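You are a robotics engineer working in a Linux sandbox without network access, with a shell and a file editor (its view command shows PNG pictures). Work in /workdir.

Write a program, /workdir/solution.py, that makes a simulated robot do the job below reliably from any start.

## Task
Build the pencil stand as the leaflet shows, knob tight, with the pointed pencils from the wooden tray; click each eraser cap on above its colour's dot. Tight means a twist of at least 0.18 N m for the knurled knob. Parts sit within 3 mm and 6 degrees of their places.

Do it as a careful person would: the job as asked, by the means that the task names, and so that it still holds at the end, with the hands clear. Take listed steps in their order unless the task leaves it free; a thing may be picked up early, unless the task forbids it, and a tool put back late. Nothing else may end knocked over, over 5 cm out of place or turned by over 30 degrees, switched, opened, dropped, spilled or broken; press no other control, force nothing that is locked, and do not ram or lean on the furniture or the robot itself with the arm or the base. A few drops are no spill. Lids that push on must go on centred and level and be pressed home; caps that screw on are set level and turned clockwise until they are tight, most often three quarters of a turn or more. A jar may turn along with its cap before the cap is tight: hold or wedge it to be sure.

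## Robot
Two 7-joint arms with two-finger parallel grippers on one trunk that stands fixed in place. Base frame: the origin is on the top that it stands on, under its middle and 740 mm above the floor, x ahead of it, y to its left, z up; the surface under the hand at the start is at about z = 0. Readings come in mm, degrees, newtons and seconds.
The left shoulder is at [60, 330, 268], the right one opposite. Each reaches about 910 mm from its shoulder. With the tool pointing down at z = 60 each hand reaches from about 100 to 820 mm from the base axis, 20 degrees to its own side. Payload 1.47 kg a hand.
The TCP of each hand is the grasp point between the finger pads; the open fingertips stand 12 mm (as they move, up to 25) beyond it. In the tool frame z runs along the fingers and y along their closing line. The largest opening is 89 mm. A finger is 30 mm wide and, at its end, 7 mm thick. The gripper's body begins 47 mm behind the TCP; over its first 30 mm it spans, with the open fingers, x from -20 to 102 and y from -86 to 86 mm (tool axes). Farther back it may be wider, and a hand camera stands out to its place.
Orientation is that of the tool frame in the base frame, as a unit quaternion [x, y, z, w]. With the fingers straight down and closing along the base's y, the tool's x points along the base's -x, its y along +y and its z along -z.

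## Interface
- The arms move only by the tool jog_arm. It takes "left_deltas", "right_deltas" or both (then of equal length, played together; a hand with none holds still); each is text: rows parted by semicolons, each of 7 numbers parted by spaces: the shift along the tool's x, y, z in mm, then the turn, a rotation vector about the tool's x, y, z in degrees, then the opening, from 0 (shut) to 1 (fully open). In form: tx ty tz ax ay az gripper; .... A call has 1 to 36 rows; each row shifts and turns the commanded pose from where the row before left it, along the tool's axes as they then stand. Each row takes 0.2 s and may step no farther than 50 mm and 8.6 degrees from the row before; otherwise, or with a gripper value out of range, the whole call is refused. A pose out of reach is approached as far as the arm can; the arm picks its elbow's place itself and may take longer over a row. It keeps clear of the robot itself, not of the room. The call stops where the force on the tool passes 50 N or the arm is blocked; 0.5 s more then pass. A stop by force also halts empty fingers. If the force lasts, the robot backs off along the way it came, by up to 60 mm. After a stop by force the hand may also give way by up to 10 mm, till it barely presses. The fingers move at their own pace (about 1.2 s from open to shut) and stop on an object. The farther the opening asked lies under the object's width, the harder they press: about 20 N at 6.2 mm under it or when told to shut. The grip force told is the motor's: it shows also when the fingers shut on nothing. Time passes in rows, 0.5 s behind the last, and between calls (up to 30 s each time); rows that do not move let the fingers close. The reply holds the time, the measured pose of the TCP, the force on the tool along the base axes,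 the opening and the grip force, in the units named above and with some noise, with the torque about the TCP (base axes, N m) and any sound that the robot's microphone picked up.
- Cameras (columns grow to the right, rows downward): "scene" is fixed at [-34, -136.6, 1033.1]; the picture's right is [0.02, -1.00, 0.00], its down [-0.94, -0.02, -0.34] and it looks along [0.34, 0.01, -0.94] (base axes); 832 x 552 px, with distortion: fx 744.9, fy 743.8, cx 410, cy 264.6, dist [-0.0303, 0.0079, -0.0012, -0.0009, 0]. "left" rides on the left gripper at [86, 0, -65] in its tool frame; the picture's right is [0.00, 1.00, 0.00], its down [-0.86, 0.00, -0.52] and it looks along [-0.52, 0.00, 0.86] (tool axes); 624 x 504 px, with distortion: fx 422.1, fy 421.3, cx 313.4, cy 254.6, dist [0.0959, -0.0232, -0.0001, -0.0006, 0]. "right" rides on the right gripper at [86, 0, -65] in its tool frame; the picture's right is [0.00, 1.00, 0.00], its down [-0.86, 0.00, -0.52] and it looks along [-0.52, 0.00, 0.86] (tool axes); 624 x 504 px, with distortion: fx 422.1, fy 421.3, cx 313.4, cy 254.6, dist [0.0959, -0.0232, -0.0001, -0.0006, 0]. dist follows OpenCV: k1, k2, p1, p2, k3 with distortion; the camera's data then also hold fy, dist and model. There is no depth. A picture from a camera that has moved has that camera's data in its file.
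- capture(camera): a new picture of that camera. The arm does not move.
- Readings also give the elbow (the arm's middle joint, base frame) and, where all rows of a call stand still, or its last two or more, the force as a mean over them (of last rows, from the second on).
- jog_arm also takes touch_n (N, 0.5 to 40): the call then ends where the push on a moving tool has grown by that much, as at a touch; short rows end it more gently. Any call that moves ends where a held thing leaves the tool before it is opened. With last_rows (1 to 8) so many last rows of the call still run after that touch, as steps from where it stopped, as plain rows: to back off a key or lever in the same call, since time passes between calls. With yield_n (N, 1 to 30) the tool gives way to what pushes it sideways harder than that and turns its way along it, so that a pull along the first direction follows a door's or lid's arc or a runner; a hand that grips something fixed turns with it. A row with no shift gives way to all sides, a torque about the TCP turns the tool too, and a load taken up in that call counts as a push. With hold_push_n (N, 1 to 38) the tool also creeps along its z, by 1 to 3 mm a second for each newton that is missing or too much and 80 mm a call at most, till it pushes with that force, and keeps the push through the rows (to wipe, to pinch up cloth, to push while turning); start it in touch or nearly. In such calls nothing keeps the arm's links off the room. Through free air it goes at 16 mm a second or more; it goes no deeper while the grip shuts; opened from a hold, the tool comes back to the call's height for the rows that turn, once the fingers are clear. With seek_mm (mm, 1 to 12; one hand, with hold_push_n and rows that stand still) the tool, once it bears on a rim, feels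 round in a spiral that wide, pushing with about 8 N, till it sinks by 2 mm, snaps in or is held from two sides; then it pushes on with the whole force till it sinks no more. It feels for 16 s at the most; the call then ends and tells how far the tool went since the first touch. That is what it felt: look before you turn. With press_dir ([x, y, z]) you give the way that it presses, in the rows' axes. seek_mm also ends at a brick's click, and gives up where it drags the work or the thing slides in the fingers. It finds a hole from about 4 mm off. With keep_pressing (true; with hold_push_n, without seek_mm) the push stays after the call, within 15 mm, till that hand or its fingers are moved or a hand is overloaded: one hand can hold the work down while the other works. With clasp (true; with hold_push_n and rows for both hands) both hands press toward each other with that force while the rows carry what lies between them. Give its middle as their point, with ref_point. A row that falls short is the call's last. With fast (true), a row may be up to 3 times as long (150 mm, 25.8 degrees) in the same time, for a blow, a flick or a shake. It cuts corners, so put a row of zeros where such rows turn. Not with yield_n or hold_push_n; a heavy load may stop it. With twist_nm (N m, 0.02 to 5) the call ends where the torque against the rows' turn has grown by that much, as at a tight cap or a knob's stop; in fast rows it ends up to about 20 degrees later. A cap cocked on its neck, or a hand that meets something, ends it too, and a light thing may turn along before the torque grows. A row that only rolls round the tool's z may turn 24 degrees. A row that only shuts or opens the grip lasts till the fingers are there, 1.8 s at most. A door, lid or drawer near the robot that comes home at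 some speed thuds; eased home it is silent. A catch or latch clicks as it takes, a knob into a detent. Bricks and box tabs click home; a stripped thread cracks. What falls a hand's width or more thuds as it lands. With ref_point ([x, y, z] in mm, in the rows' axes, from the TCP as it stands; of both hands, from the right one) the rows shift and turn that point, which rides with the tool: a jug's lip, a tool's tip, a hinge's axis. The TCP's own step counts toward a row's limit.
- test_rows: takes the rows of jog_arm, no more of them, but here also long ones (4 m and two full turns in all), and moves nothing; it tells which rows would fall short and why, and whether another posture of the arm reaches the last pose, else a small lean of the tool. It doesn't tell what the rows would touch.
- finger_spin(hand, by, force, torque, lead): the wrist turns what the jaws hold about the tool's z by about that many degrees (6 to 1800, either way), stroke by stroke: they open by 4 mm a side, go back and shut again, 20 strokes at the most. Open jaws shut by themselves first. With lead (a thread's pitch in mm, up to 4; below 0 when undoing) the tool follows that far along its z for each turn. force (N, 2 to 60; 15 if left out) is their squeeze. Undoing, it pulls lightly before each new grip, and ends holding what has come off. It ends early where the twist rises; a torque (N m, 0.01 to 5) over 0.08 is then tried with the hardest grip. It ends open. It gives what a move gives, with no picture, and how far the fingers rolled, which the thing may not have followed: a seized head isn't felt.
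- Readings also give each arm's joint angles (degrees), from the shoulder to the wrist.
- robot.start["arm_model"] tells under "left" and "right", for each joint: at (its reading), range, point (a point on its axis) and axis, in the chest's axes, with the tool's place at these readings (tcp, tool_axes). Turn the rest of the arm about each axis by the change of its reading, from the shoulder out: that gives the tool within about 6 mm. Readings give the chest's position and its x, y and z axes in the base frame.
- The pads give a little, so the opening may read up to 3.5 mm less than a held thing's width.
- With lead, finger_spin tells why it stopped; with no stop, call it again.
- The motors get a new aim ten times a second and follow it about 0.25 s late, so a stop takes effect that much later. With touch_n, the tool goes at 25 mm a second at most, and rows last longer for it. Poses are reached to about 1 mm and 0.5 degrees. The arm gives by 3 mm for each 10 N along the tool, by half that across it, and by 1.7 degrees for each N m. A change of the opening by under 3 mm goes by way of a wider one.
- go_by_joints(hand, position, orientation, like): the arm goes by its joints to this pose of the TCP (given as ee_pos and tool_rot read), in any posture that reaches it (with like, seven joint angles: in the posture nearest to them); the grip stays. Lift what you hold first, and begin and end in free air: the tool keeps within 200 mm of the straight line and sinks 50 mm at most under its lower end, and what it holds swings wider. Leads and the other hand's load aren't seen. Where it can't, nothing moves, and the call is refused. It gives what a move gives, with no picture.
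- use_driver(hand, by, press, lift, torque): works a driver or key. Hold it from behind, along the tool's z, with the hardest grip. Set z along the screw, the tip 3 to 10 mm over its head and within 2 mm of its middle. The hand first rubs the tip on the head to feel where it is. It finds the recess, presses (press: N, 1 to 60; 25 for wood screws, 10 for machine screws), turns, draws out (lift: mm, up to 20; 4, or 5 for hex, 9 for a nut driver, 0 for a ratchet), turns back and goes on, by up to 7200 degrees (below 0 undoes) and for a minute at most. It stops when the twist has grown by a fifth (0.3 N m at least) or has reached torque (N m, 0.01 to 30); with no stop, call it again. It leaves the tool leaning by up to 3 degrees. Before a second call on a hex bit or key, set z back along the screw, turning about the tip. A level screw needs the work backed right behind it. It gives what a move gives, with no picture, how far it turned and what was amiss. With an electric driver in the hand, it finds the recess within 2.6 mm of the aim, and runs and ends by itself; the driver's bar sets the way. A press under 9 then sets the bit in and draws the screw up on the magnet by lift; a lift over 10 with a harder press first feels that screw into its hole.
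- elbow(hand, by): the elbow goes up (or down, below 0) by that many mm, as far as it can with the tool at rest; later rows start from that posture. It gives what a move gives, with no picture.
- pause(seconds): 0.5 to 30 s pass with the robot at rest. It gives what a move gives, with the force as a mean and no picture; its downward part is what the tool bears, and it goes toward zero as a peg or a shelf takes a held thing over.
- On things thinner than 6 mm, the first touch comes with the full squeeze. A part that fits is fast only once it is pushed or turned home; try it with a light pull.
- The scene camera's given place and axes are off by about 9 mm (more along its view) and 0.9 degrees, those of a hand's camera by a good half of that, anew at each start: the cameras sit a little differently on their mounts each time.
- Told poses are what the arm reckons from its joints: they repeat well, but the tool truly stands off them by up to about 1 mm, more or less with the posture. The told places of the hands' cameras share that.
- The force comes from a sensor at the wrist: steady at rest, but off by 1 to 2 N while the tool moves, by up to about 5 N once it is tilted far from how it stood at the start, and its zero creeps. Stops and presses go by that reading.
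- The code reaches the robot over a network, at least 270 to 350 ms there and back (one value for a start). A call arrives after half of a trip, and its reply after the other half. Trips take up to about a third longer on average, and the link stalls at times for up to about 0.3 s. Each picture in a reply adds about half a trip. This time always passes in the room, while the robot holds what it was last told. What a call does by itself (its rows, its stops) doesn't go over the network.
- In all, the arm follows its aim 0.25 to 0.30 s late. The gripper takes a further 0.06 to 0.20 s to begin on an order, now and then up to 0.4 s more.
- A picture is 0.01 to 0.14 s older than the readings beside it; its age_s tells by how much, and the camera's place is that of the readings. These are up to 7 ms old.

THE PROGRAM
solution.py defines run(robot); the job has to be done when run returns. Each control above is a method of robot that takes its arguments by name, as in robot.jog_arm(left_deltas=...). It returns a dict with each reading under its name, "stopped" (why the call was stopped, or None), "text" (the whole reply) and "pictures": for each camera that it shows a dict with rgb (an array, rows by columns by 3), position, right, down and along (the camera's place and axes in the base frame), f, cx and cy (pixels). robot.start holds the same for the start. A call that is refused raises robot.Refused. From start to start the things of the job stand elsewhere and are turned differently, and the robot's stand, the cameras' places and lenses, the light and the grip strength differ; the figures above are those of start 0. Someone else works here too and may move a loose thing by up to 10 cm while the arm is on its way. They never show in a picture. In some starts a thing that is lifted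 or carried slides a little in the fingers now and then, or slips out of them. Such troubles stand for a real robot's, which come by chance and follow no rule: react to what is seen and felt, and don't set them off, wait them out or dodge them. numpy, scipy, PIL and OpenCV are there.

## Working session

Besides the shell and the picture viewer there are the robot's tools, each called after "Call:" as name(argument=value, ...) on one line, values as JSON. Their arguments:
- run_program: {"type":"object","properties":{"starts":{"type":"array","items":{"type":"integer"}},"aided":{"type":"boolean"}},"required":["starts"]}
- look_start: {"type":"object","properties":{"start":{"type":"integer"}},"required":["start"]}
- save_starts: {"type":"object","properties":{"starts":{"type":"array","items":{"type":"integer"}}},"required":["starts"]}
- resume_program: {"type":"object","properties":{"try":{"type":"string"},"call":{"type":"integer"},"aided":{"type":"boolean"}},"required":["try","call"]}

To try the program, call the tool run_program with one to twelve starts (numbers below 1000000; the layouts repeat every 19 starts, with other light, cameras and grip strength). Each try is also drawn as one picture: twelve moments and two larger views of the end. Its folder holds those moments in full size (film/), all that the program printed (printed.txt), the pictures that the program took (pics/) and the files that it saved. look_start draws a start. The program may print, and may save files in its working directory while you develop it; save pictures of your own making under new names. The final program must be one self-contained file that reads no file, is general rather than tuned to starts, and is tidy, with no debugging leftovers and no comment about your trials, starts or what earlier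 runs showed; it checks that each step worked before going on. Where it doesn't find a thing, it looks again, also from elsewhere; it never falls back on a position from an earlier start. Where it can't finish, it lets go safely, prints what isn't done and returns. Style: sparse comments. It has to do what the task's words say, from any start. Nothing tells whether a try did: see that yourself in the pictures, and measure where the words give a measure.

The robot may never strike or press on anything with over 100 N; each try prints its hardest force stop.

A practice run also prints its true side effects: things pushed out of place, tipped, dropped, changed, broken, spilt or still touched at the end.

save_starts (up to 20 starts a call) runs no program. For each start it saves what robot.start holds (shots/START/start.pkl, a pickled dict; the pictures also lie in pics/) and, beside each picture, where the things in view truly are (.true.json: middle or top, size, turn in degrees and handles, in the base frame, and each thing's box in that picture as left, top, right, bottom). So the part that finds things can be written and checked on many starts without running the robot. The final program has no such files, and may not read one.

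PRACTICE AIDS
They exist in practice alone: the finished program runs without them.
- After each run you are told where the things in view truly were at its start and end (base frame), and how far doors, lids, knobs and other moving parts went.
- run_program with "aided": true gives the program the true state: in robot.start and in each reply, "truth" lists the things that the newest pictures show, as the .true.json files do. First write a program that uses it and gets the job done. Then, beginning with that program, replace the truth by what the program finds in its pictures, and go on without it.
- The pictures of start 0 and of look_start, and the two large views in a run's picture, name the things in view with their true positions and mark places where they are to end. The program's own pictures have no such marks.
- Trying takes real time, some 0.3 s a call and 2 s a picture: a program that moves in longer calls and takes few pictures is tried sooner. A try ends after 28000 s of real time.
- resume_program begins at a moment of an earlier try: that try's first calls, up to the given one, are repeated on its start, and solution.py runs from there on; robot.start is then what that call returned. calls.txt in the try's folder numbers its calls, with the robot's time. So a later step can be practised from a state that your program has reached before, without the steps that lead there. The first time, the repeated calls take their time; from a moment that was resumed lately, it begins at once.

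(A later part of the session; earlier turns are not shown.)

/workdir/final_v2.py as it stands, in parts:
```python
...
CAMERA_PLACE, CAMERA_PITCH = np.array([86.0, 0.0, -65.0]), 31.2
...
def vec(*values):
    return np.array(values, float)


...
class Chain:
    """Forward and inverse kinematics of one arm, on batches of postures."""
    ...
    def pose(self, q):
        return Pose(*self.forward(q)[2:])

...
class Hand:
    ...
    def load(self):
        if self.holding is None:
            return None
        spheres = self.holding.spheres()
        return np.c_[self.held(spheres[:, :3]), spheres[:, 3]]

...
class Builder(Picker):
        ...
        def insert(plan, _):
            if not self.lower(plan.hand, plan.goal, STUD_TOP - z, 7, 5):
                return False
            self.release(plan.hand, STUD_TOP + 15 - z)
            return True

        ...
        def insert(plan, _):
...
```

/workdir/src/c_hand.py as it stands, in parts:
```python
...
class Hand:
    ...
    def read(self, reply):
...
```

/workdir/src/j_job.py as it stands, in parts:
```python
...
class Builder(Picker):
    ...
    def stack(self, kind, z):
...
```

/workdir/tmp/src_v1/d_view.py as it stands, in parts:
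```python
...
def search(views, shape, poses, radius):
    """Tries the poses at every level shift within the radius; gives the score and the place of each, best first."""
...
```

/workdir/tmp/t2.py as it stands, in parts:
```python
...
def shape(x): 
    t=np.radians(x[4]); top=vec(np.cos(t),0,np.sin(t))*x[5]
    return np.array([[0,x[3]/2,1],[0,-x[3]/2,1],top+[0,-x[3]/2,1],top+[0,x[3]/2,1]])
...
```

View /workdir/tmp/a.png

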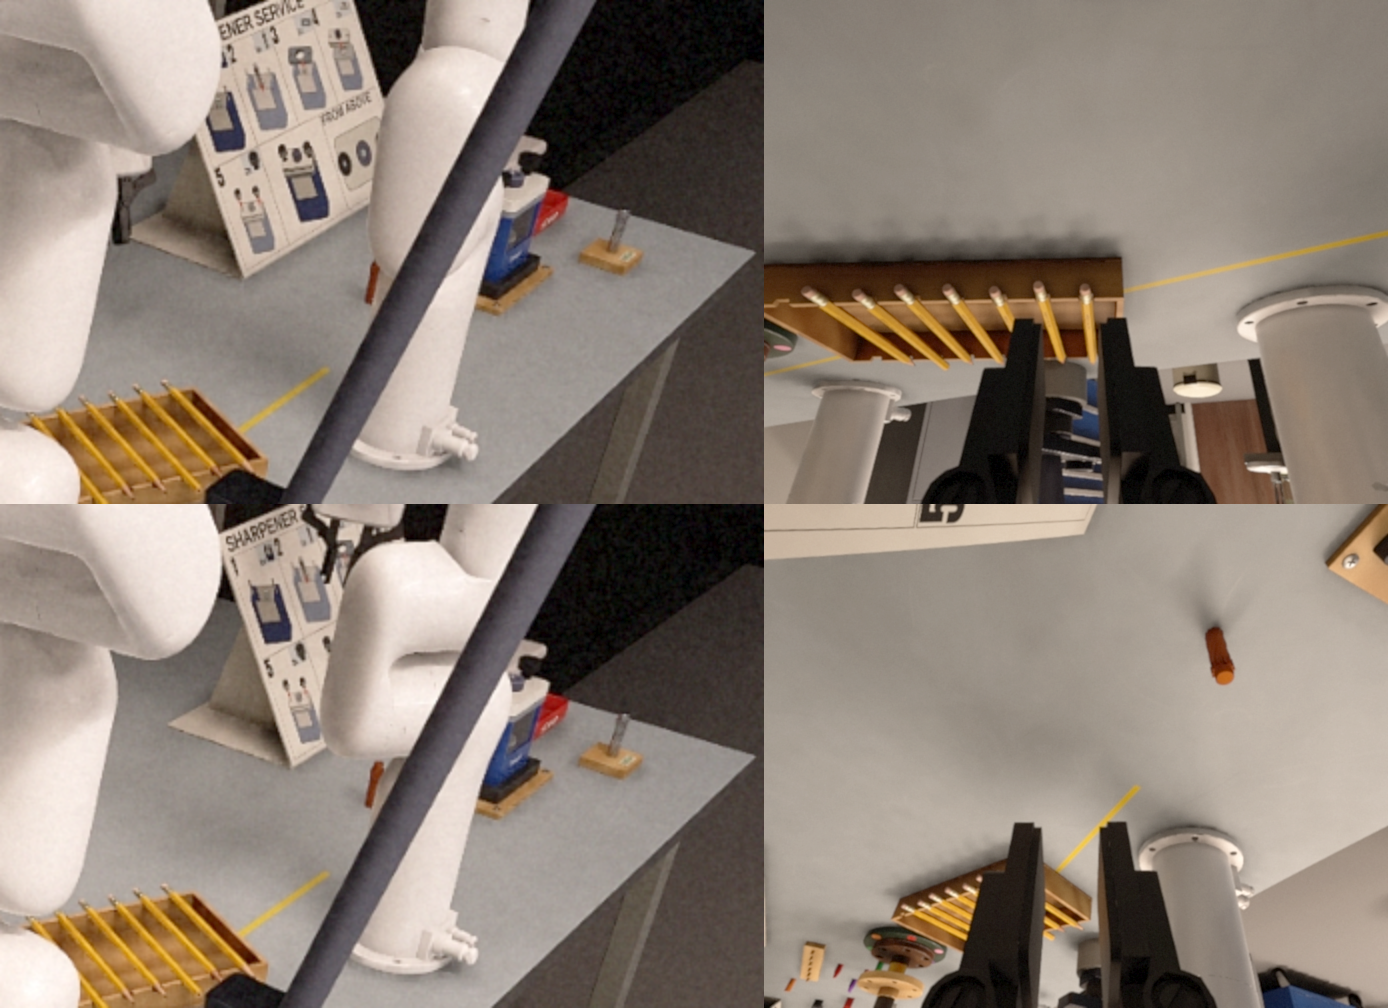

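```bash
cd /workdir && sed -n 184,205p src/e_parts.py; python3 - <<'E'
import json,numpy as np,cv2,pickle,sys,glob
sys.path.insert(0,'/workdir')
from final_v2 import *
np.set_printoptions(precision=0,suppress=True,linewidth=200)
j=json.load(open('runs/043_start19012/pics/398_right.json'))
K=np.array([[j['f'],0,j['cx']],[0,j['fy'],j['cy']],[0,0,1]])
def ray(u,v):
    x,y=cv2.undistortPoints(np.array([[[u,v]]],float),K,np.array(j['dist'],float))[0,0]
    return np.array(j['right'])*x+np.array(j['down'])*y+np.array(j['along'])
o=np.array(j['position'])
for uv,zs in (((321,30),[0]),((328,0),[0]),((0,55),[0,50,100,150,200])):
    for z in zs: d=ray(*uv); print(uv,o+d*(z-o[2])/d[2])
st=pickle.load(open('shots/12/start.pkl','rb')); ch=Chain(st,'right')
a,b=vec(11.9, 3.4, -13.6, 126.4, 15.5, 76.2, 21.1),vec(-39.0, -5.3, -11.5, 114.8, 7.5, 83.3, 11.0)
for t in np.linspace(0.3,1,8):
    P=ch.pose(a+(b-a)*t)[0]; print(round(t,1),P.p,'cam',P(CAMERA_PLACE),'wrist',P(vec(0,0,-247)))
print({t['name'] for f in glob.glob('shots/*/pics/*.true.json') for t in (lambda x: x if isinstance(x,list) else x.get('things',[]))(json.load(open(f)))})
E
```

```text
LEAFLET_WIDTH, LEAFLET_HEIGHT, LEAFLET_SLOPE = 423.0, 308.0, 57.0


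def find_leaflet(views, base):
    """The pose of the lower edge of the leaflet, which stands behind the base."""
    rise = vec(np.cos(np.radians(LEAFLET_SLOPE)), 0, np.sin(np.radians(LEAFLET_SLOPE)))
    across, half = vec(0, 1, 0), LEAFLET_WIDTH / 2
    rim = [(y * across, rise) for y in np.linspace(10 - half, half - 10, 20)]
    rim += [(s * half * across + t * rise, -s * across) for s in (-1, 1) for t in np.linspace(15, 280, 10)]
    local = np.array([[p + 7 * inward, p - 7 * inward] for p, inward in rim])
    places, yaws = base.p + grid(np.arange(130, 330, 7), np.arange(-170, 110, 9), 0).T, np.arange(-18, 19, 2.0)
    scores = np.zeros((len(yaws), len(places)))
    for view in views:
        for score, yaw in zip(scores, yaws) if np.linalg.norm(view.tool.p[:2] - places.mean(0)[:2]) < 450 else ():
            pixels = view.project(places[:, None, None] + local @ turned(UP * yaw).T)
            shown = ((pixels >= 0) & (pixels < view.size)).all((-1, -2))
            light = np.log(view.at(view.smooth()[..., 2], pixels) + 10)
            score += (np.clip(light[..., 0] - light[..., 1], -0.3, 0.3) * shown * (light[..., 0] > 4.3)).sum(1)
    turn, place = np.unravel_index(scores.argmax(), scores.shape)
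    return Pose.upright(at_height(places[place], 0), yaws[turn]) if scores.max() > 5 else None
(321, 30) [ 353. -606.    0.]
(328, 0) [ 356. -623.    0.]
(0, 55) [ 549. -477.    0.]
(0, 55) [ 521. -515.   50.]
(0, 55) [ 493. -552.  100.]
(0, 55) [ 465. -589.  150.]
(0, 55) [ 436. -627.  200.]
0.3 [ 425. -384.  182.] cam [ 504. -453.  205.] wrist [ 495. -461.  406.]
0.4 [ 423. -419.  194.] cam [ 498. -493.  220.] wrist [ 483. -498.  420.]
0.5 [ 417. -454.  206.] cam [ 487. -532.  234.] wrist [ 467. -533.  434.]
0.6 [ 408. -489.  218.] cam [ 472. -570.  249.] wrist [ 448. -567.  449.]
0.7 [ 395. -522.  230.] cam [ 453. -607.  264.] wrist [ 426. -599.  463.]
0.8 [ 378. -555.  242.] cam [ 431. -642.  279.] wrist [ 400. -629.  477.]
0.9 [ 358. -586.  255.] cam [ 404. -675.  294.] wrist [ 372. -656.  491.]
1.0 [ 335. -614.  268.] cam [ 375. -705.  309.] wrist [ 341. -679.  506.]
{'top collar', 'small sign', 'socket disc', 'pointed pencil', 'knurled knob', 'eraser cap', 'brass spacer', 'guide disc'}
```

```bash
cd /workdir && cat > tmp/zones.py <<'E'
import json,numpy as np,cv2,glob,re,sys,os
bases={}
for f in glob.glob('/workdir/runs/0[24]*/log.txt'):
    m=re.search(r'calibrated \w+ \[[^\]]*\] \[\s*([-\d.]+)\s+([-\d.]+)',open(f).read())
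    if m: bases[int(f.split('start')[1].split('/')[0])%19]=(round(float(m[1])),round(float(m[2])))
print(sorted(bases.items()))
side=int(sys.argv[1]); ims=[]
files=[(k,f'/workdir/shots/{k}/pics/') for k in range(19)]
for k,d in files:
    f=glob.glob(d+'*scene.png')[0]; j=json.load(open(f[:-3]+'json')); a=cv2.imread(f); bx,by=bases[k]
    S=3.2; ys=np.arange(1050,400,-S) if side>0 else np.arange(-500,-1150,-S); xs=np.arange(420,-380,-S)
    Y,X=np.meshgrid(ys+by,xs+bx); P=np.stack([X,Y,0*X],-1)-j['position']
    L=P@np.array([j['right'],j['down'],j['along']]).T; x,y=L[...,0]/L[...,2],L[...,1]/L[...,2]; r=x*x+y*y; g=1+j['dist'][0]*r+j['dist'][1]*r*r
    u,v=j['f']*x*g+j['cx'],j['fy']*y*g+j['cy']; u[(L[...,2]<0)|(r>1.5)]=-9
    im=(255*(cv2.remap(a,u.astype('f4'),v.astype('f4'),1)/255.)**0.7).astype(np.uint8)
    for dx in (0,100,200): cv2.line(im,(0,int((420-dx)/S)),(999,int((420-dx)/S)),(0,255,0) if dx==0 else (255,200,0),1)
    for dy in ((560,620) if side>0 else (-680,-740)): c=int((ys[0]-dy)/S); cv2.line(im,(c,0),(c,999),(0,0,255),1)
    cv2.putText(im,str(k),(3,im.shape[0]-5),0,0.6,(0,255,255),2); ims.append(cv2.copyMakeBorder(im,1,1,1,1,0,value=(255,255,255)))
while len(ims)%7: ims.append(ims[0]*0)
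cv2.imwrite('/workdir/tmp/a.png',np.vstack([np.hstack(ims[k:k+7]) for k in range(0,len(ims),7)]))
E
python3 tmp/zones.py -1 && cp tmp/a.png tmp/b.png && python3 tmp/zones.py 1 >/dev/null
```

```text
[(0, (320, -95)), (1, (270, -345)), (2, (320, 105)), (3, (270, 155)), (4, (320, -96)), (5, (320, 5)), (6, (319, 106)), (7, (319, -295)), (8, (320, -96)), (9, (320, 205)), (10, (320, -95)), (11, (270, 205)), (12, (321, 204)), (13, (270, 155)), (14, (320, 305)), (15, (320, 105)), (16, (320, -194)), (17, (271, -44)), (18, (320, 5))]
```

View /workdir/tmp/b.png

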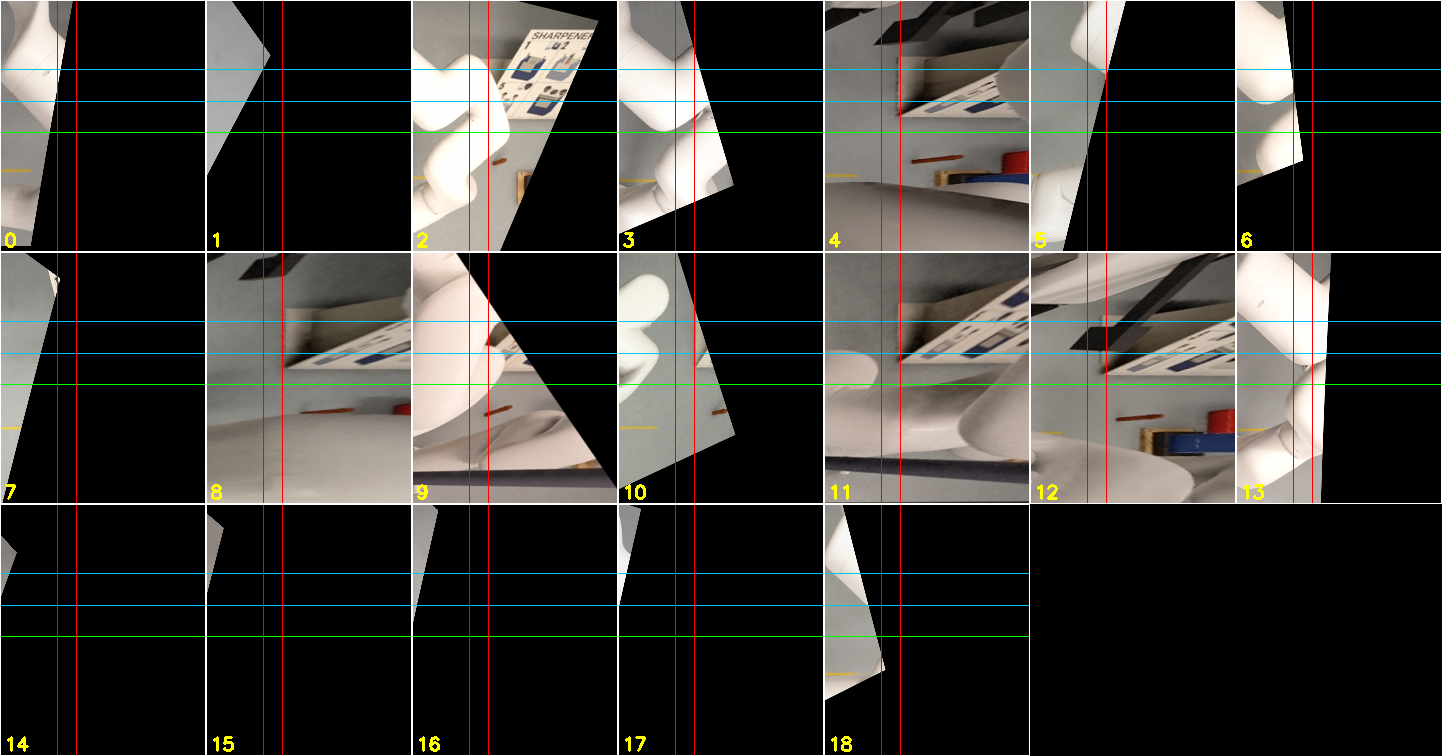

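View /workdir/tmp/a.png

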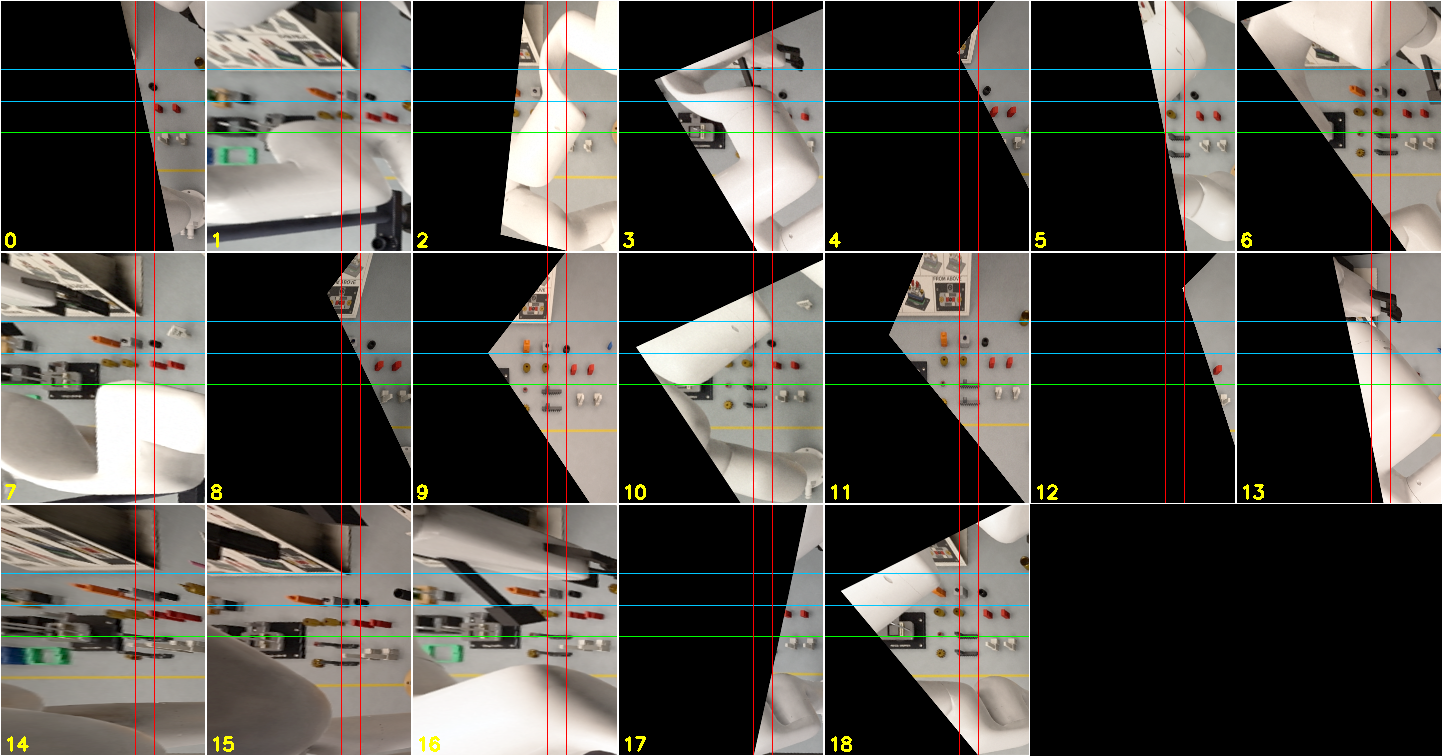

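```bash
cd /workdir && wc -l src/*.py && cat src/g_cell.py
```

```text
  109 src/a_head.py
  149 src/b_arm.py
  197 src/c_hand.py
  280 src/d_view.py
  205 src/e_parts.py
  332 src/g_cell.py
  301 src/h_grip.py
  279 src/j_job.py
 1852 total


# ---------------------------------------------------------------- the work cell

class Cell:
    """Both hands, the room and what the cameras have shown of it."""

    def __init__(self, robot):
        self.robot, self.room = robot, Room()
        self.left, self.right = Hand(robot, "left", self.room), Hand(robot, "right", self.room)
        self.left.other, self.right.other = self.right, self.left
        self.hands = [self.left, self.right]
        self.room.put("mast", (5, 0), 75, 140)
        self.room.put("pole", (-30, 0), 45, 1100)
        self.room.put_box("scene camera", Pose(robot.start["pictures"]["scene"]["position"]), vec(20, 20, 20))
        self.room.put_box("unseen", Pose((400, 0, 0)), vec(600, 2000, 125))
        self.room.put_box("leaflet", Pose((900, 0, 0)), vec(330, 2000, 270))
        for hand in self.hands:
            self.room.put(hand.side, hand.chain.shoulder, 62, 330)
            hand.parking = self.parking_for(hand)
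        self.spots = grid(np.arange(0, 771, 35), np.arange(-805, 850, 35), 13).T
        self.seen = np.zeros(len(self.spots))
        self.views, self.visited = [], set()
        self.base = self.bearings = self.board = self.tray = self.notch = None
        self.places, self.traces, self.stale, self.refuted, self.taken = {}, {}, {}, [], []

    def parking_for(self, hand):
        """A posture with the arm swung outward as far as the room allows."""
        best = -np.inf, None
        for azimuth, radius in grid((100, 80, 60, 40), (400, 480, 330)).T:
            outward = np.sign(hand.chain.shoulder[1]) * np.linspace(30, azimuth, 20)
            q, _ = hand.chain.solve(Pose(at_height(hand.chain.shoulder, 400) + radius * towards(outward), tool_axes(outward)))
            clear = self.room.distance(np.concatenate(hand.chain.bodies(q, FULL_GAP), 1), [hand.side, "leaflet"]).min()
            best = max(best, (min(clear, 40) + azimuth / 3, q[-1]), key=lambda entry: entry[0])
        return best[1]

    def use(self, hand):
        """Gets the other hand out of the way, unless it holds a part."""
        if not hand.other.holding:
            self.park(hand.other)
        return hand

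    def nearest(self, p):
        return min(self.hands, key=lambda hand: abs(np.linalg.norm((hand.chain.shoulder - p)[:2]) - 250))

    def base_for(self, hand):
        return hand.base or self.base

    def park(self, hand):
        if not hand.parked:
            hand.go(hand.chain.pose(hand.parking)[0], hand.parking)
            hand.parked = True

    def covered(self, tools, spots):
        """Which spots each of the tool poses would show."""
        eyes = tools.p + tools.axes @ CAMERA_PLACE
        local = (spots - eyes[:, None]) @ (tools.axes @ CAMERA_AXES)
        across, down = np.abs(local[..., 0] / local[..., 2]), local[..., 1] / local[..., 2]
        shown = (local[..., 2] > 0) & (np.abs(down) < 0.52) & (across < np.where(down < 0.17, 0.65, 0.3))
        shown &= np.linalg.norm(local, axis=2) < 600
        screens = [(Pose((x, y, 0)), vec(radius + 8, radius + 8, top + 15))
                   for name, (x, y, radius, top) in self.room.cylinders.items() if name in ("left", "right", "mast", "discs")]
        for pose, half in screens + [self.room.boxes["leaflet"]] * (self.base is not None):
            shown &= ~crosses_box(pose.inverse()(eyes)[:, None], pose.inverse()(spots), np.zeros(3), half)
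        return shown

    def survey(self, wanted, times=1, most=8, least=1, until=None):
        """Takes pictures from above till the wanted spots have been seen so many times."""
        azimuth, radius, turn, lean = grid(np.arange(-90, 120, 18), (300, 400, 480), (0, -90, 90, -150, 150), (10, 31, 48))
        options = {}
        for hand in self.hands:
            outward = azimuth * np.sign(hand.chain.shoulder[1])
            tools = Pose(at_height(hand.chain.shoulder, 345) + radius[:, None] * towards(outward), tool_axes(outward + turn, lean))
            q, ease, clear = hand.postures(tools, gap=FULL_GAP)
            options[hand] = tools, q, self.covered(tools, self.spots) & ((ease > 5) & (clear > 22))[:, None]
        for _ in range(most):
            need = wanted * (self.seen < times)
            gains = {hand: (shown @ need.astype(float)) * (1 - np.abs(q - hand.q).max(1) / 900) * (0.6 if hand.parked else 1)
                     for hand, (_, q, shown) in options.items()}
            for hand, k in self.visited:
                gains[hand][k] = 0
            hand = max(self.hands, key=lambda hand: gains[hand].max())
            k = gains[hand].argmax()
            if gains[hand][k] < least:
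                break
            tool, q, shown = (value[k] for value in options[hand])
            self.visited.add((hand, k))
            try:
                self.use(hand).go(tool, q)
            except Blocked:
                continue
            hand.set_fingers(FULL_GAP)
            self.views.append(hand.look())
            self.seen += shown
            if until and until(self.views[-1]):
                return True
        return False

    def viewpoint(self, hand, target, distance, pitch, heading=None, unlike=(), period=360):
        """A reachable, clear pose from which the hand's camera sees the target, near to the wishes."""
        headings, pitches, distances = grid(np.arange(0, 360, 15), pitch + vec(0, -14, 14), distance * vec(1, 1.3))
        tools = viewpoints(target, distances, headings, pitches)
        q, ease, clear = hand.postures(tools, load=hand.load())
        cost = np.abs(q - hand.q).max(1) / 6 if heading is None else np.abs(wrap(headings - heading)) / 2
        cost += np.abs(pitches - pitch) + 100 * (distances / distance - 1) - np.minimum(ease, 15) - np.minimum(clear, 25)
        for tool in unlike:
            cost += np.maximum(70 - np.abs(wrap(headings - bearing(tool.axes[:, 1]) - 90, period)), 0)
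        cost += hand.dislike(tools) * 2
        cost[~self.covered(tools, target[None])[:, 0]] += 150
        cost[(ease < 0) | (clear < 8)] = np.inf
        k = cost.argmin()
        if not np.isfinite(cost[k]):
            raise Blocked(f"the {hand.side} camera can't be aimed at {np.round(target)}")
        return tools[k], q[k]

    def look_at(self, hand, target, distance, pitch, **wishes):
        for _ in range(3):
            with suppress(Blocked):
                self.use(hand).go(*self.viewpoint(hand, target, distance, pitch, **wishes))
                return hand.look()
        raise Blocked(f"the {hand.side} camera doesn't get to see {np.round(target)}")

    def find_stand(self):
        def shows_base(view):
            self.base, self.bearings = find_base(view) or (None, None)
            return self.base

        middle = (np.abs(self.spots[:, 0] - 300) < 160) & (np.abs(self.spots[:, 1]) < 450)
        searches = (middle, 1), (middle, 2), (np.ones(len(middle), bool), 3)
        if not any(self.survey(wanted, times, until=shows_base) for wanted, times in searches):
            raise Trouble("the base wasn't found")

    def spots_near(self, p, radius):
        return np.linalg.norm((self.spots - p)[:, :2], axis=1) < radius

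    def kit_spots(self, beyond=0):
        """Where to look first for the parts, or in a margin beyond that."""
        aside = self.spots[:, 1] - self.base.p[1]
        behind = (self.spots[:, 0] > self.base.p[0] + 290) & (np.abs(aside + 30) < 170)
        tray = (aside < -230) & (np.abs(self.spots[:, 0] - 300) > 190 + beyond)
        near = self.spots[:, 0] < self.base.p[0] + min(400 + beyond, 460)
        return (aside > -440 - beyond) & (aside < 480 + beyond) & near & ~behind & ~tray

    def furnish(self):
        """Puts the leaflet, the stand, the wall behind them and the neighbouring benches into the room."""
        leaflet = find_leaflet(self.views, self.base)
        if leaflet:
            margin = 2 if self.left.base or self.right.base else 12
            slope = leaflet * Pose((0, 0, 0), turned(vec(0, -LEAFLET_SLOPE, 0)))
            half = vec(LEAFLET_HEIGHT / 2, LEAFLET_WIDTH / 2, 90)
            self.room.put_box("leaflet", slope * Pose(half * (1, 0, -1)), half + margin)
            self.room.put_box("unseen", Pose((400, 0, 0)), vec(600, 2000, 42))
        for side, near in ((1, 560), (-1, 680)):
            y = self.base.p[1] + side * (near + 400)
            self.room.put_box(f"bench {side}", Pose((450, y, 0)), vec(300, 400, 130))
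            self.room.put_box(f"easel {side}", Pose((760, y + side * 60, 0)), vec(220, 400, 270))
        self.room.put_box("wall", Pose((self.base.p[0] + 668, 0, 0)), vec(200, 2000, 2000))
        self.room.put("base", self.base.p, 77, BASE_TOP)
        self.room.put("post", self.base.p, 12, STUD_TOP)

    def calibrate(self, hand):
        """Finds how the hand's camera sits on its mount, from the base's dots seen from all round."""
        outward, views, dots = bearing(self.base.p - hand.chain.shoulder), [], []
        for turn, pitch, distance in ((-140, 31, 235), (-70, 3, 250), (0, 50, 240), (70, 24, 300), (140, 38, 235)):
            with suppress(Blocked):
                views.append(self.look_at(hand, self.base.p + 15 * UP, distance, pitch, heading=outward + turn))
        for view in views:
            for colour, angle in self.bearings.items():
                place = self.base(DOT_CIRCLE * towards(angle) + BASE_TOP * UP)
                dots += [(view, angle, view.project(p)) for p in view.blobs(view.mask(colour), BASE_TOP, 110, 300)
                         if np.linalg.norm(p - place) < 35]
        self.views += views
        if len(dots) < 12:
            return

        def placed(x):
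            hand.mount = x[:7].copy()
            return self.base.nudged(vec(x[7], x[8], -self.base.p[2], 0, 0, x[9]))

        def residuals(x):
            base = placed(x)
            misses = [view.project(base(DOT_CIRCLE * towards(angle) + BASE_TOP * UP)) - pixel for view, angle, pixel in dots]
            return np.r_[np.concatenate(misses), x[:7] / MOUNT_SPREAD]

        rough = placed(least_squares(residuals, np.zeros(10), loss="soft_l1").x)
        base, support = fit(views, DOTS, rough, (10, 10, 0, 0, 0, 3), mount=True)
        note("calibrated", hand.side, hand.mount, base.p, base.yaw, support)
        if support > 0.4:
            self.base = hand.base = base

    def explore(self):
        self.find_stand()
        for least in (12, 8):
            self.survey(self.kit_spots(), most=4, least=least)
            self.furnish()
        for hand in sorted(self.hands, key=lambda hand: hand.parked):
            self.calibrate(hand)
        self.furnish()
        self.spot_board(self.views)
        self.find_tray()
        self.traces = {kind: self.places[kind].p for kind in PARTS if self.spot(kind, 0.45)}

    def spot_board(self, views):
        self.board = find_board(views) or self.board
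        if self.board:
            self.room.put_box("board", self.board.raised(5), BOARD_HALF)
            for k in range(6):
                self.room.put(f"peg {k}", self.board(vec(38 * (k - 2.5), 0, 0)), 2.8, 18)

    def spot_tray(self, view):
        """Finds the tray by the row of pencils in it."""
        pencils = [pose for pose, _ in find_pencils(view)] if view.mask("yellow").sum() > 1500 else []
        rows = [[other for other in pencils if other.axes[:, 2] @ pose.axes[:, 2] > 0.99] for pose in pencils]
        row = max(rows, key=len, default=[])
        if len(row) < 3:
            return False
        middle = np.median([PENCIL.middle(pose) for pose in row], 0)
        middle = Pose.upright(at_height(middle, 0), bearing(np.median([pose.axes[:, 2] for pose in row], 0)))
        near = [view for view in self.views if view.shows(middle(block(60, 60, 0, 35))).all()][-3:] or [view]
        score, pose = search(near, TRAY, [middle * Pose((0, y, 0)) for y in np.arange(-96, 97, 16)], 8)[0]
        note("tray", len(row), len(near), score, pose.p, pose.yaw)
        if score > 0.3:
            self.tray = fit(near, TRAY, pose, (3, 3, 0, 0, 0, 2))[0]
            self.room.put_box("tray", self.tray.raised(TRAY_TOP / 2), TRAY_HALF)
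            self.room.put_box("pencils", self.tray.raised(TRAY_TOP), vec(97, 117, 4))
        return score > 0.3

    def find_tray(self):
        beside = self.spots_near(self.base.p + vec(-30, -260, 0), 190)
        if not (any(self.spot_tray(view) for view in self.views[::-1]) or self.survey(beside, np.inf, 5, until=self.spot_tray)
                or self.survey(self.kit_spots(120), 3, 16, until=self.spot_tray)):
            raise Trouble("the tray wasn't found")
        with suppress(Blocked):
            self.views.append(self.look_at(self.nearest(self.tray.p), self.tray.p + TRAY_TOP * UP, 370, 14))
            self.spot_tray(self.views[-1])

    def levels(self, p):
        """The heights on which a small part near p may rest."""
        levels = [0.0]
        if self.board and (np.abs(self.board.inverse()(p)) < BOARD_HALF + 10)[:2].all():
            levels.append(10.0)
        if np.linalg.norm((p - self.base.p)[:2]) < 85:
            levels.append(BASE_TOP)
        return levels

    def put(self, kind, pose):
        self.places[kind] = pose
        if kind.radius > 50:
            self.room.put(kind.name, pose.p, kind.radius, pose.p[2] + 14)
            self.room.put(kind.name + " hub", pose.p, 17, pose.p[2] + kind.height)
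        elif kind is SIGN or pose.tilt > 20:
            self.room.put_box(kind.name, pose * Pose(UP * kind.height / 2), np.ptp(kind.shape.vertices, axis=0) / 2)
        else:
            self.room.put(kind.name, pose.p, kind.radius, pose.p[2] + kind.height)

    def remove(self, kind):
        self.places.pop(kind, None)
        self.room.drop(kind.name)
        self.room.drop(kind.name + " hub")

    def recognise(self, views, kind, p, radius, fallen, doubt=0.0):
        """As match, but none where the other brass part fits better by more than the doubt."""
        score, pose = match(views, kind, p, radius, self.levels(p) if kind.radius < 50 else [0.0], fallen)
        rival = {SPACER: KNOB, KNOB: SPACER}.get(kind)
        if rival and score > 0.3:
            lead = max(match(views, rival, p, radius, self.levels(p), way)[0] for way in {False, fallen}) - score
            if lead > 0:
                return (score - 0.2, pose) if lead < doubt else (0.0, None)
        return score, pose

    def spot(self, kind, least, newest=None):
        """Looks for the part in the pictures that still hold for it."""
        views, spots = self.views[self.stale.get(kind, 0):], []
        if kind is PENCIL:
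            return self.spot_pencil([newest] if newest else views[::-1])
        free = ["unseen", "base", "discs", "board", "bench 1", "bench -1", *[f"peg {k}" for k in range(6)]]
        free += [part.name + end for part in PARTS for end in ("", " hub")]
        for p in [p for view in ([newest] if newest else views) for p in patches(view)[kind]]:
            wrong = sum(part is kind and np.linalg.norm((p - place)[:2]) < 20 for part, place in self.refuted)
            if (wrong < 2 and all(np.linalg.norm(p - known) > 9 for known in spots) and p[0] > -40
                    and abs(p[1] - self.base.p[1]) < 620 and self.room.distance(np.r_[p, 0][None], free) > -4):
                spots.append(p)
        best = 0.0, None
        for fallen in (False, True):
            for p in spots if best[0] < 0.65 else ():
                near = best_views(views, kind, p)
                score, pose = self.recognise(near, kind, p, 10, fallen, 0.12)
                score *= (0.9 if len(near) < 2 else 1) * (0.7 if p[1] - self.base.p[1] > 470 else 1)
                score *= 1.35 if np.linalg.norm((p - self.traces.get(kind, np.inf))[:2]) < 125 else 1
                best = (score, pose) if score > best[0] else best
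        note("spot", kind.name, len(spots), best[0], best[1] and (kind.middle(best[1]), best[1].tilt))
        if best[0] > least:
            self.put(kind, best[1])
        return best[0] > least

    def pointed_pencils(self, view):
        """Those that lie in the tray or on the table."""
        def over_tray(pose):
            return (np.abs(self.tray.inverse()(PENCIL.middle(pose))) < TRAY_HALF)[:2].all()

        return [pose for z in (TRAY_TOP, PENCIL.radius) for pose, pointed in find_pencils(view, z)
                if pointed and over_tray(pose) == (z == TRAY_TOP)]

    def spot_pencil(self, views):
        for view in views:
            for pose in self.pointed_pencils(view) if view.mask("yellow").sum() > 600 else ():
                if all(np.linalg.norm(PENCIL.middle(pose) - p) > 12 or self.views.index(view) >= when for p, when in self.taken):
                    self.put(PENCIL, pose)
                    return True
        return False

    def lose(self, kind, p):
        """Forgets where the part was, and all pictures of it so far."""
        self.remove(kind)
        self.stale[kind] = len(self.views)
        self.refuted.append((kind, p))
        self.seen[:] = 0
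        self.visited.clear()

    def locate(self, kind):
        """The part's pose; if that isn't known it is looked for, first near its last place."""
        if kind not in self.places:
            self.spot(kind, 0.45)
        likely = [p for p in (self.tray.p if kind is PENCIL else None, self.traces.get(kind)) if p is not None]
        searches = [(self.spots_near(p, 170), np.inf, 3, 0.55) for p in likely]
        searches += [(self.kit_spots(), 1, 8, 0.55), (self.kit_spots(120), 2, 12, 0.45), (self.kit_spots(250), 4, 16, 0.42)]
        for wanted, times, most, least in searches:
            if kind not in self.places:
                self.survey(wanted, times, most, until=lambda view: self.spot(kind, least, view)) or self.spot(kind, least - 0.1)
        if kind not in self.places:
            raise Trouble(f"the {kind.name} wasn't found")
        return self.places[kind]
```

```bash
cd /workdir && cat src/a_head.py src/b_arm.py
```

```text
"""Builds the pencil stand. Lengths are in mm and angles in degrees, in the base frame."""
from contextlib import suppress
from functools import lru_cache

import cv2
import numpy as np
from scipy.optimize import least_squares
from scipy.sparse.csgraph import dijkstra
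from scipy.spatial.transform import Rotation

UP = np.array([0.0, 0.0, 1.0])
FULL_GAP = 88.8
CAMERA_PLACE, CAMERA_PITCH = np.array([86.0, 0.0, -65.0]), 31.2
CAMERA_AXES = Rotation.from_euler("zy", [90, -CAMERA_PITCH], degrees=True).as_matrix()


class Trouble(Exception):
    """A step can't go on as planned."""


class Blocked(Trouble):
    """The arm doesn't get to a pose."""


class Dropped(Trouble):
    """The held part has left the fingers."""


def vec(*values):
    return np.array(values, float)


def unit(v):
    return v / (np.linalg.norm(v, axis=-1, keepdims=True) + 1e-12)


def wrap(angle, period=360.0):
    return (angle + period / 2) % period - period / 2


def towards(angle):
    a = np.radians(angle)
    return np.stack([np.cos(a), np.sin(a), 0 * a], -1)


def bearing(v):
    return np.degrees(np.arctan2(v[..., 1], v[..., 0]))


def grid(*ranges):
    return np.array(np.meshgrid(*ranges), float).reshape(len(ranges), -1)


def at_height(p, z):
    return vec(p[0], p[1], z)


def turned(rotvec):
    return Rotation.from_rotvec(rotvec, degrees=True).as_matrix()


def rotvec_of(matrix):
    return Rotation.from_matrix(matrix).as_rotvec(degrees=True)


def tool_axes(heading, lean=0.0):
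    """The camera stands towards the heading; the fingers lean that way from straight down."""
    heading, lean = np.broadcast_arrays(np.asarray(heading, float), np.radians(lean))
    ahead, sin, cos = towards(heading), np.sin(lean)[..., None], np.cos(lean)[..., None]
    x, z = ahead * cos + UP * sin, ahead * sin - UP * cos
    return np.stack([x, np.cross(z, x), z], -1)


class Pose:
    """A place with its axes as columns, or an array of such."""

    def __init__(self, p, axes=np.eye(3)):
        self.p, self.axes = np.array(p, float), axes

    @classmethod
    def upright(cls, p, yaw=0.0):
        return cls(p, turned(np.multiply.outer(yaw, UP)))

    @property
    def yaw(self):
        return bearing(self.axes[..., 0])

    @property
    def tilt(self):
        return np.degrees(np.arccos(np.clip(self.axes[..., 2, 2], -1, 1)))

    def __call__(self, points):
        return self.p + points @ self.axes.T

    def __mul__(self, inner):
        return Pose(self.p + (self.axes @ inner.p[..., None])[..., 0], self.axes @ inner.axes)

    def __getitem__(self, k):
        return Pose(np.broadcast_to(self.p, self.axes.shape[:-1])[k], self.axes[k])

    def inverse(self):
        back = np.swapaxes(self.axes, -1, -2)
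        return Pose(-(back @ self.p[..., None])[..., 0], back)

    def raised(self, by):
        return Pose(self.p + by * UP, self.axes)

    def nudged(self, delta):
        return Pose(self.p + delta[:3], turned(delta[3:]) @ self.axes)


# ---------------------------------------------------------------- kinematics

class Chain:
    """Forward and inverse kinematics of one arm, on batches of postures."""

    def __init__(self, start, side):
        model = start["arm_model"][side]
        chest, axes = np.array(start["chest position"]), np.array(start["chest axes"])
        self.zero = np.array(model["at"], float)
        self.low, self.high = np.array(model["range"], float).T
        self.points = chest + np.array(model["point"]) @ axes
        self.axes = unit(np.array(model["axis"]) @ axes)
        self.tcp = chest + np.array(model["tcp"]) @ axes
        self.tool = Rotation.from_matrix((np.array(model["tool_axes"]) @ axes).T).as_matrix()
        self.shoulder = self.points[0]
        self.sense = np.sign(self.axes[0, 2])
        self.skew = np.cross(np.eye(3), self.axes[:, None])

    def forward(self, q):
        """Joint points, joint axes, the TCP and the tool's axes."""
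        delta = np.radians(np.atleast_2d(q) - self.zero)[..., None, None]
        rot, shift = np.tile(np.eye(3), (len(delta), 1, 1)), np.zeros((len(delta), 3))
        points, axes = [], []
        for i, k in enumerate(self.skew):
            points.append(rot @ self.points[i] + shift)
            axes.append(rot @ self.axes[i])
            rot = rot @ (np.eye(3) + np.sin(delta[:, i]) * k + (1 - np.cos(delta[:, i])) * (k @ k))
            shift = points[-1] - rot @ self.points[i]
        return np.stack(points, 1), np.stack(axes, 1), rot @ self.tcp + shift, rot @ self.tool

    def seed(self, p, axes):
        wrist = p - 247 * axes[..., 2] - self.shoulder
        azimuth = bearing(wrist)
        heading = bearing(axes[..., 1]) + 90
        q = np.tile(vec(0, -10, 0, 115, 0, 70, 0), (len(p), 1))
        q[:, 0] = self.sense * azimuth
        q[:, 6] = self.sense * wrap(azimuth - heading)
        return q

    def pose(self, q):
        return Pose(*self.forward(q)[2:])

    def solve(self, poses, seed=None):
        """Elbow-up postures for the poses, and which of them reach."""
        p, axes = poses.p.reshape(-1, 3), poses.axes.reshape(-1, 3, 3)
        count = max(len(p), len(axes))
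        p, axes = np.broadcast_to(p, (count, 3)), np.broadcast_to(axes, (count, 3, 3))
        q = self.seed(p, axes) if seed is None else np.array(np.broadcast_to(seed, (count, 7)))
        free = [0, 1, 3, 4, 5, 6]
        for _ in range(30):
            points, joint_axes, tcp, tool = self.forward(q)
            error = np.hstack([(p - tcp) / 300, np.radians(rotvec_of(axes @ tool.transpose(0, 2, 1)))])
            jac = np.concatenate([np.cross(joint_axes, tcp[:, None] - points) / 300, joint_axes], 2)[:, free]
            step = np.linalg.solve(jac @ jac.transpose(0, 2, 1) + 2e-3 * np.eye(6), jac @ error[..., None])[..., 0]
            step = np.degrees(step)
            q[:, free] += step / np.maximum(1, np.abs(step).max(1, keepdims=True) / 20)
            if seed is None:
                q[:, 6] = wrap(q[:, 6])
            if np.abs(step).max() < 0.02:
                break
        return q, np.abs(error).max(1) < 0.004

    def ease(self, q):
        """How far a posture is from joint limits and singular ones; below 0 it won't do."""
        limits = np.minimum(q - self.low, self.high - q) - vec(8, 8, 8, 3, 8, 8, 6)
        return np.minimum.reduce([limits.min(1), q[:, 3] - 36, q[:, 5] - 10])

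    def column(self):
        return np.array([[(*self.shoulder[:2], z, 62) for z in (30, 90, 150, 210)]])

    def bodies(self, q, gap, load=None):
        """Spheres round the links and round the hand with its load, as x, y, z, radius."""
        points, _, tcp, tool = self.forward(q)
        shoulder, elbow, wrist = points[:, 1], points[:, 3], points[:, 5]
        top = tcp - 247 * tool[..., 2]
        links = [shoulder + (elbow - shoulder) * t for t in (0.0, 0.35, 0.7, 1.0)]
        links += [elbow + (wrist - elbow) * t for t in (0.2, 0.4, 0.6, 0.8, 1.0)]
        links += [top, top + 45 * tool[..., 2]]
        radii = vec(70, 68, 66, 66, 62, 70, 76, 76, 72, 52, 48)
        links = np.dstack([np.stack(links, 1), np.tile(radii, (len(tcp), 1))])
        local = hand_spheres(gap) if load is None else np.vstack([hand_spheres(gap), load])
        return links, carried(local, tcp, tool)


def carried(spheres, places, axes):
    return np.dstack([places[:, None] + spheres[:, :3] @ axes.transpose(0, 2, 1), np.tile(spheres[:, 3], (len(places), 1))])


def fingertip(gap):
    """How far the fingertips stand beyond the TCP."""
    return np.interp(gap, [0, 18, 31, 44, 67, 89], [24.3, 24.8, 24.3, 23, 19, 12])


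def hand_spheres(gap):
    end, half = fingertip(gap), gap / 2
    spheres = [(0, 0, -160, 46), (86, 0, -68, 24), (66, 0, -90, 13), (48, 0, -104, 13)]
    for side in (-1, 1):
        spheres += [(3, side * 17, -122, 40), (4, side * 22, -90, 34)]
        spheres += [(x, side * y, -60, 14) for x in (-7, 17) for y in (12, 38)]
        spheres += [(0, side * (half + 24), end - 70, 20), (0, side * (half + 12), end - 46, 13)]
        spheres += [(x, side * (half + y), end - 1, 1) for x in (-14, 14) for y in (1, 6)]
        spheres += [(x, side * (half + 3.5), end - 3.5, 3.5) for x in (-11.5, -4, 4, 11.5)]
        spheres += [(x, side * (half + 5), end - 11, 5) for x in (-10, 0, 10)]
        spheres += [(x, side * (half + 7), end - z, 7) for x in (-8, 8) for z in (20, 32)]
    return np.array(spheres, float)


class Room:
    """What the arms keep clear of: the table, upright cylinders and boxes."""

    def __init__(self):
        self.cylinders = {}
        self.boxes = {}

    def put(self, name, p, radius, top):
        self.cylinders[name] = vec(p[0], p[1], radius, top)

    def put_box(self, name, pose, half):
        self.boxes[name] = pose, half

    def drop(self, name):
        self.cylinders.pop(name, None)
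        self.boxes.pop(name, None)

    def distance(self, spheres, skip=(), floor=None):
        """With floor, the fingers may come right down to the things that are no higher than that."""
        centres, radii = spheres[..., :3], spheres[..., 3]
        gaps = centres[..., 2] if floor is None else np.where(radii > 8, centres[..., 2] - floor, 1e3)
        lowest = -1 if floor is None else floor + 0.5
        for name, (x, y, radius, top) in self.cylinders.items():
            if name not in skip and top > lowest:
                side, above = np.hypot(centres[..., 0] - x, centres[..., 1] - y) - radius, centres[..., 2] - top
                gaps = np.minimum(gaps, outside(np.stack([side, above], -1)))
        for name, (pose, half) in self.boxes.items():
            if name not in skip and pose.p[2] + np.abs(pose.axes[2]) @ half > lowest:
                gaps = np.minimum(gaps, outside(np.abs((centres - pose.p) @ pose.axes) - half))
        return (gaps - radii).min(-1)


def outside(excess):
    """The signed distance from a body whose faces are exceeded by that much."""
    return np.linalg.norm(np.maximum(excess, 0), axis=-1) + np.minimum(excess.max(-1), 0)


def sphere_gap(a, b):
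    return np.min([(np.linalg.norm(a[..., :3] - ball[..., None, :3], axis=-1) - a[..., 3]).min(-1) - ball[..., 3]
                   for ball in np.moveaxis(b, -2, 0)], 0)
```

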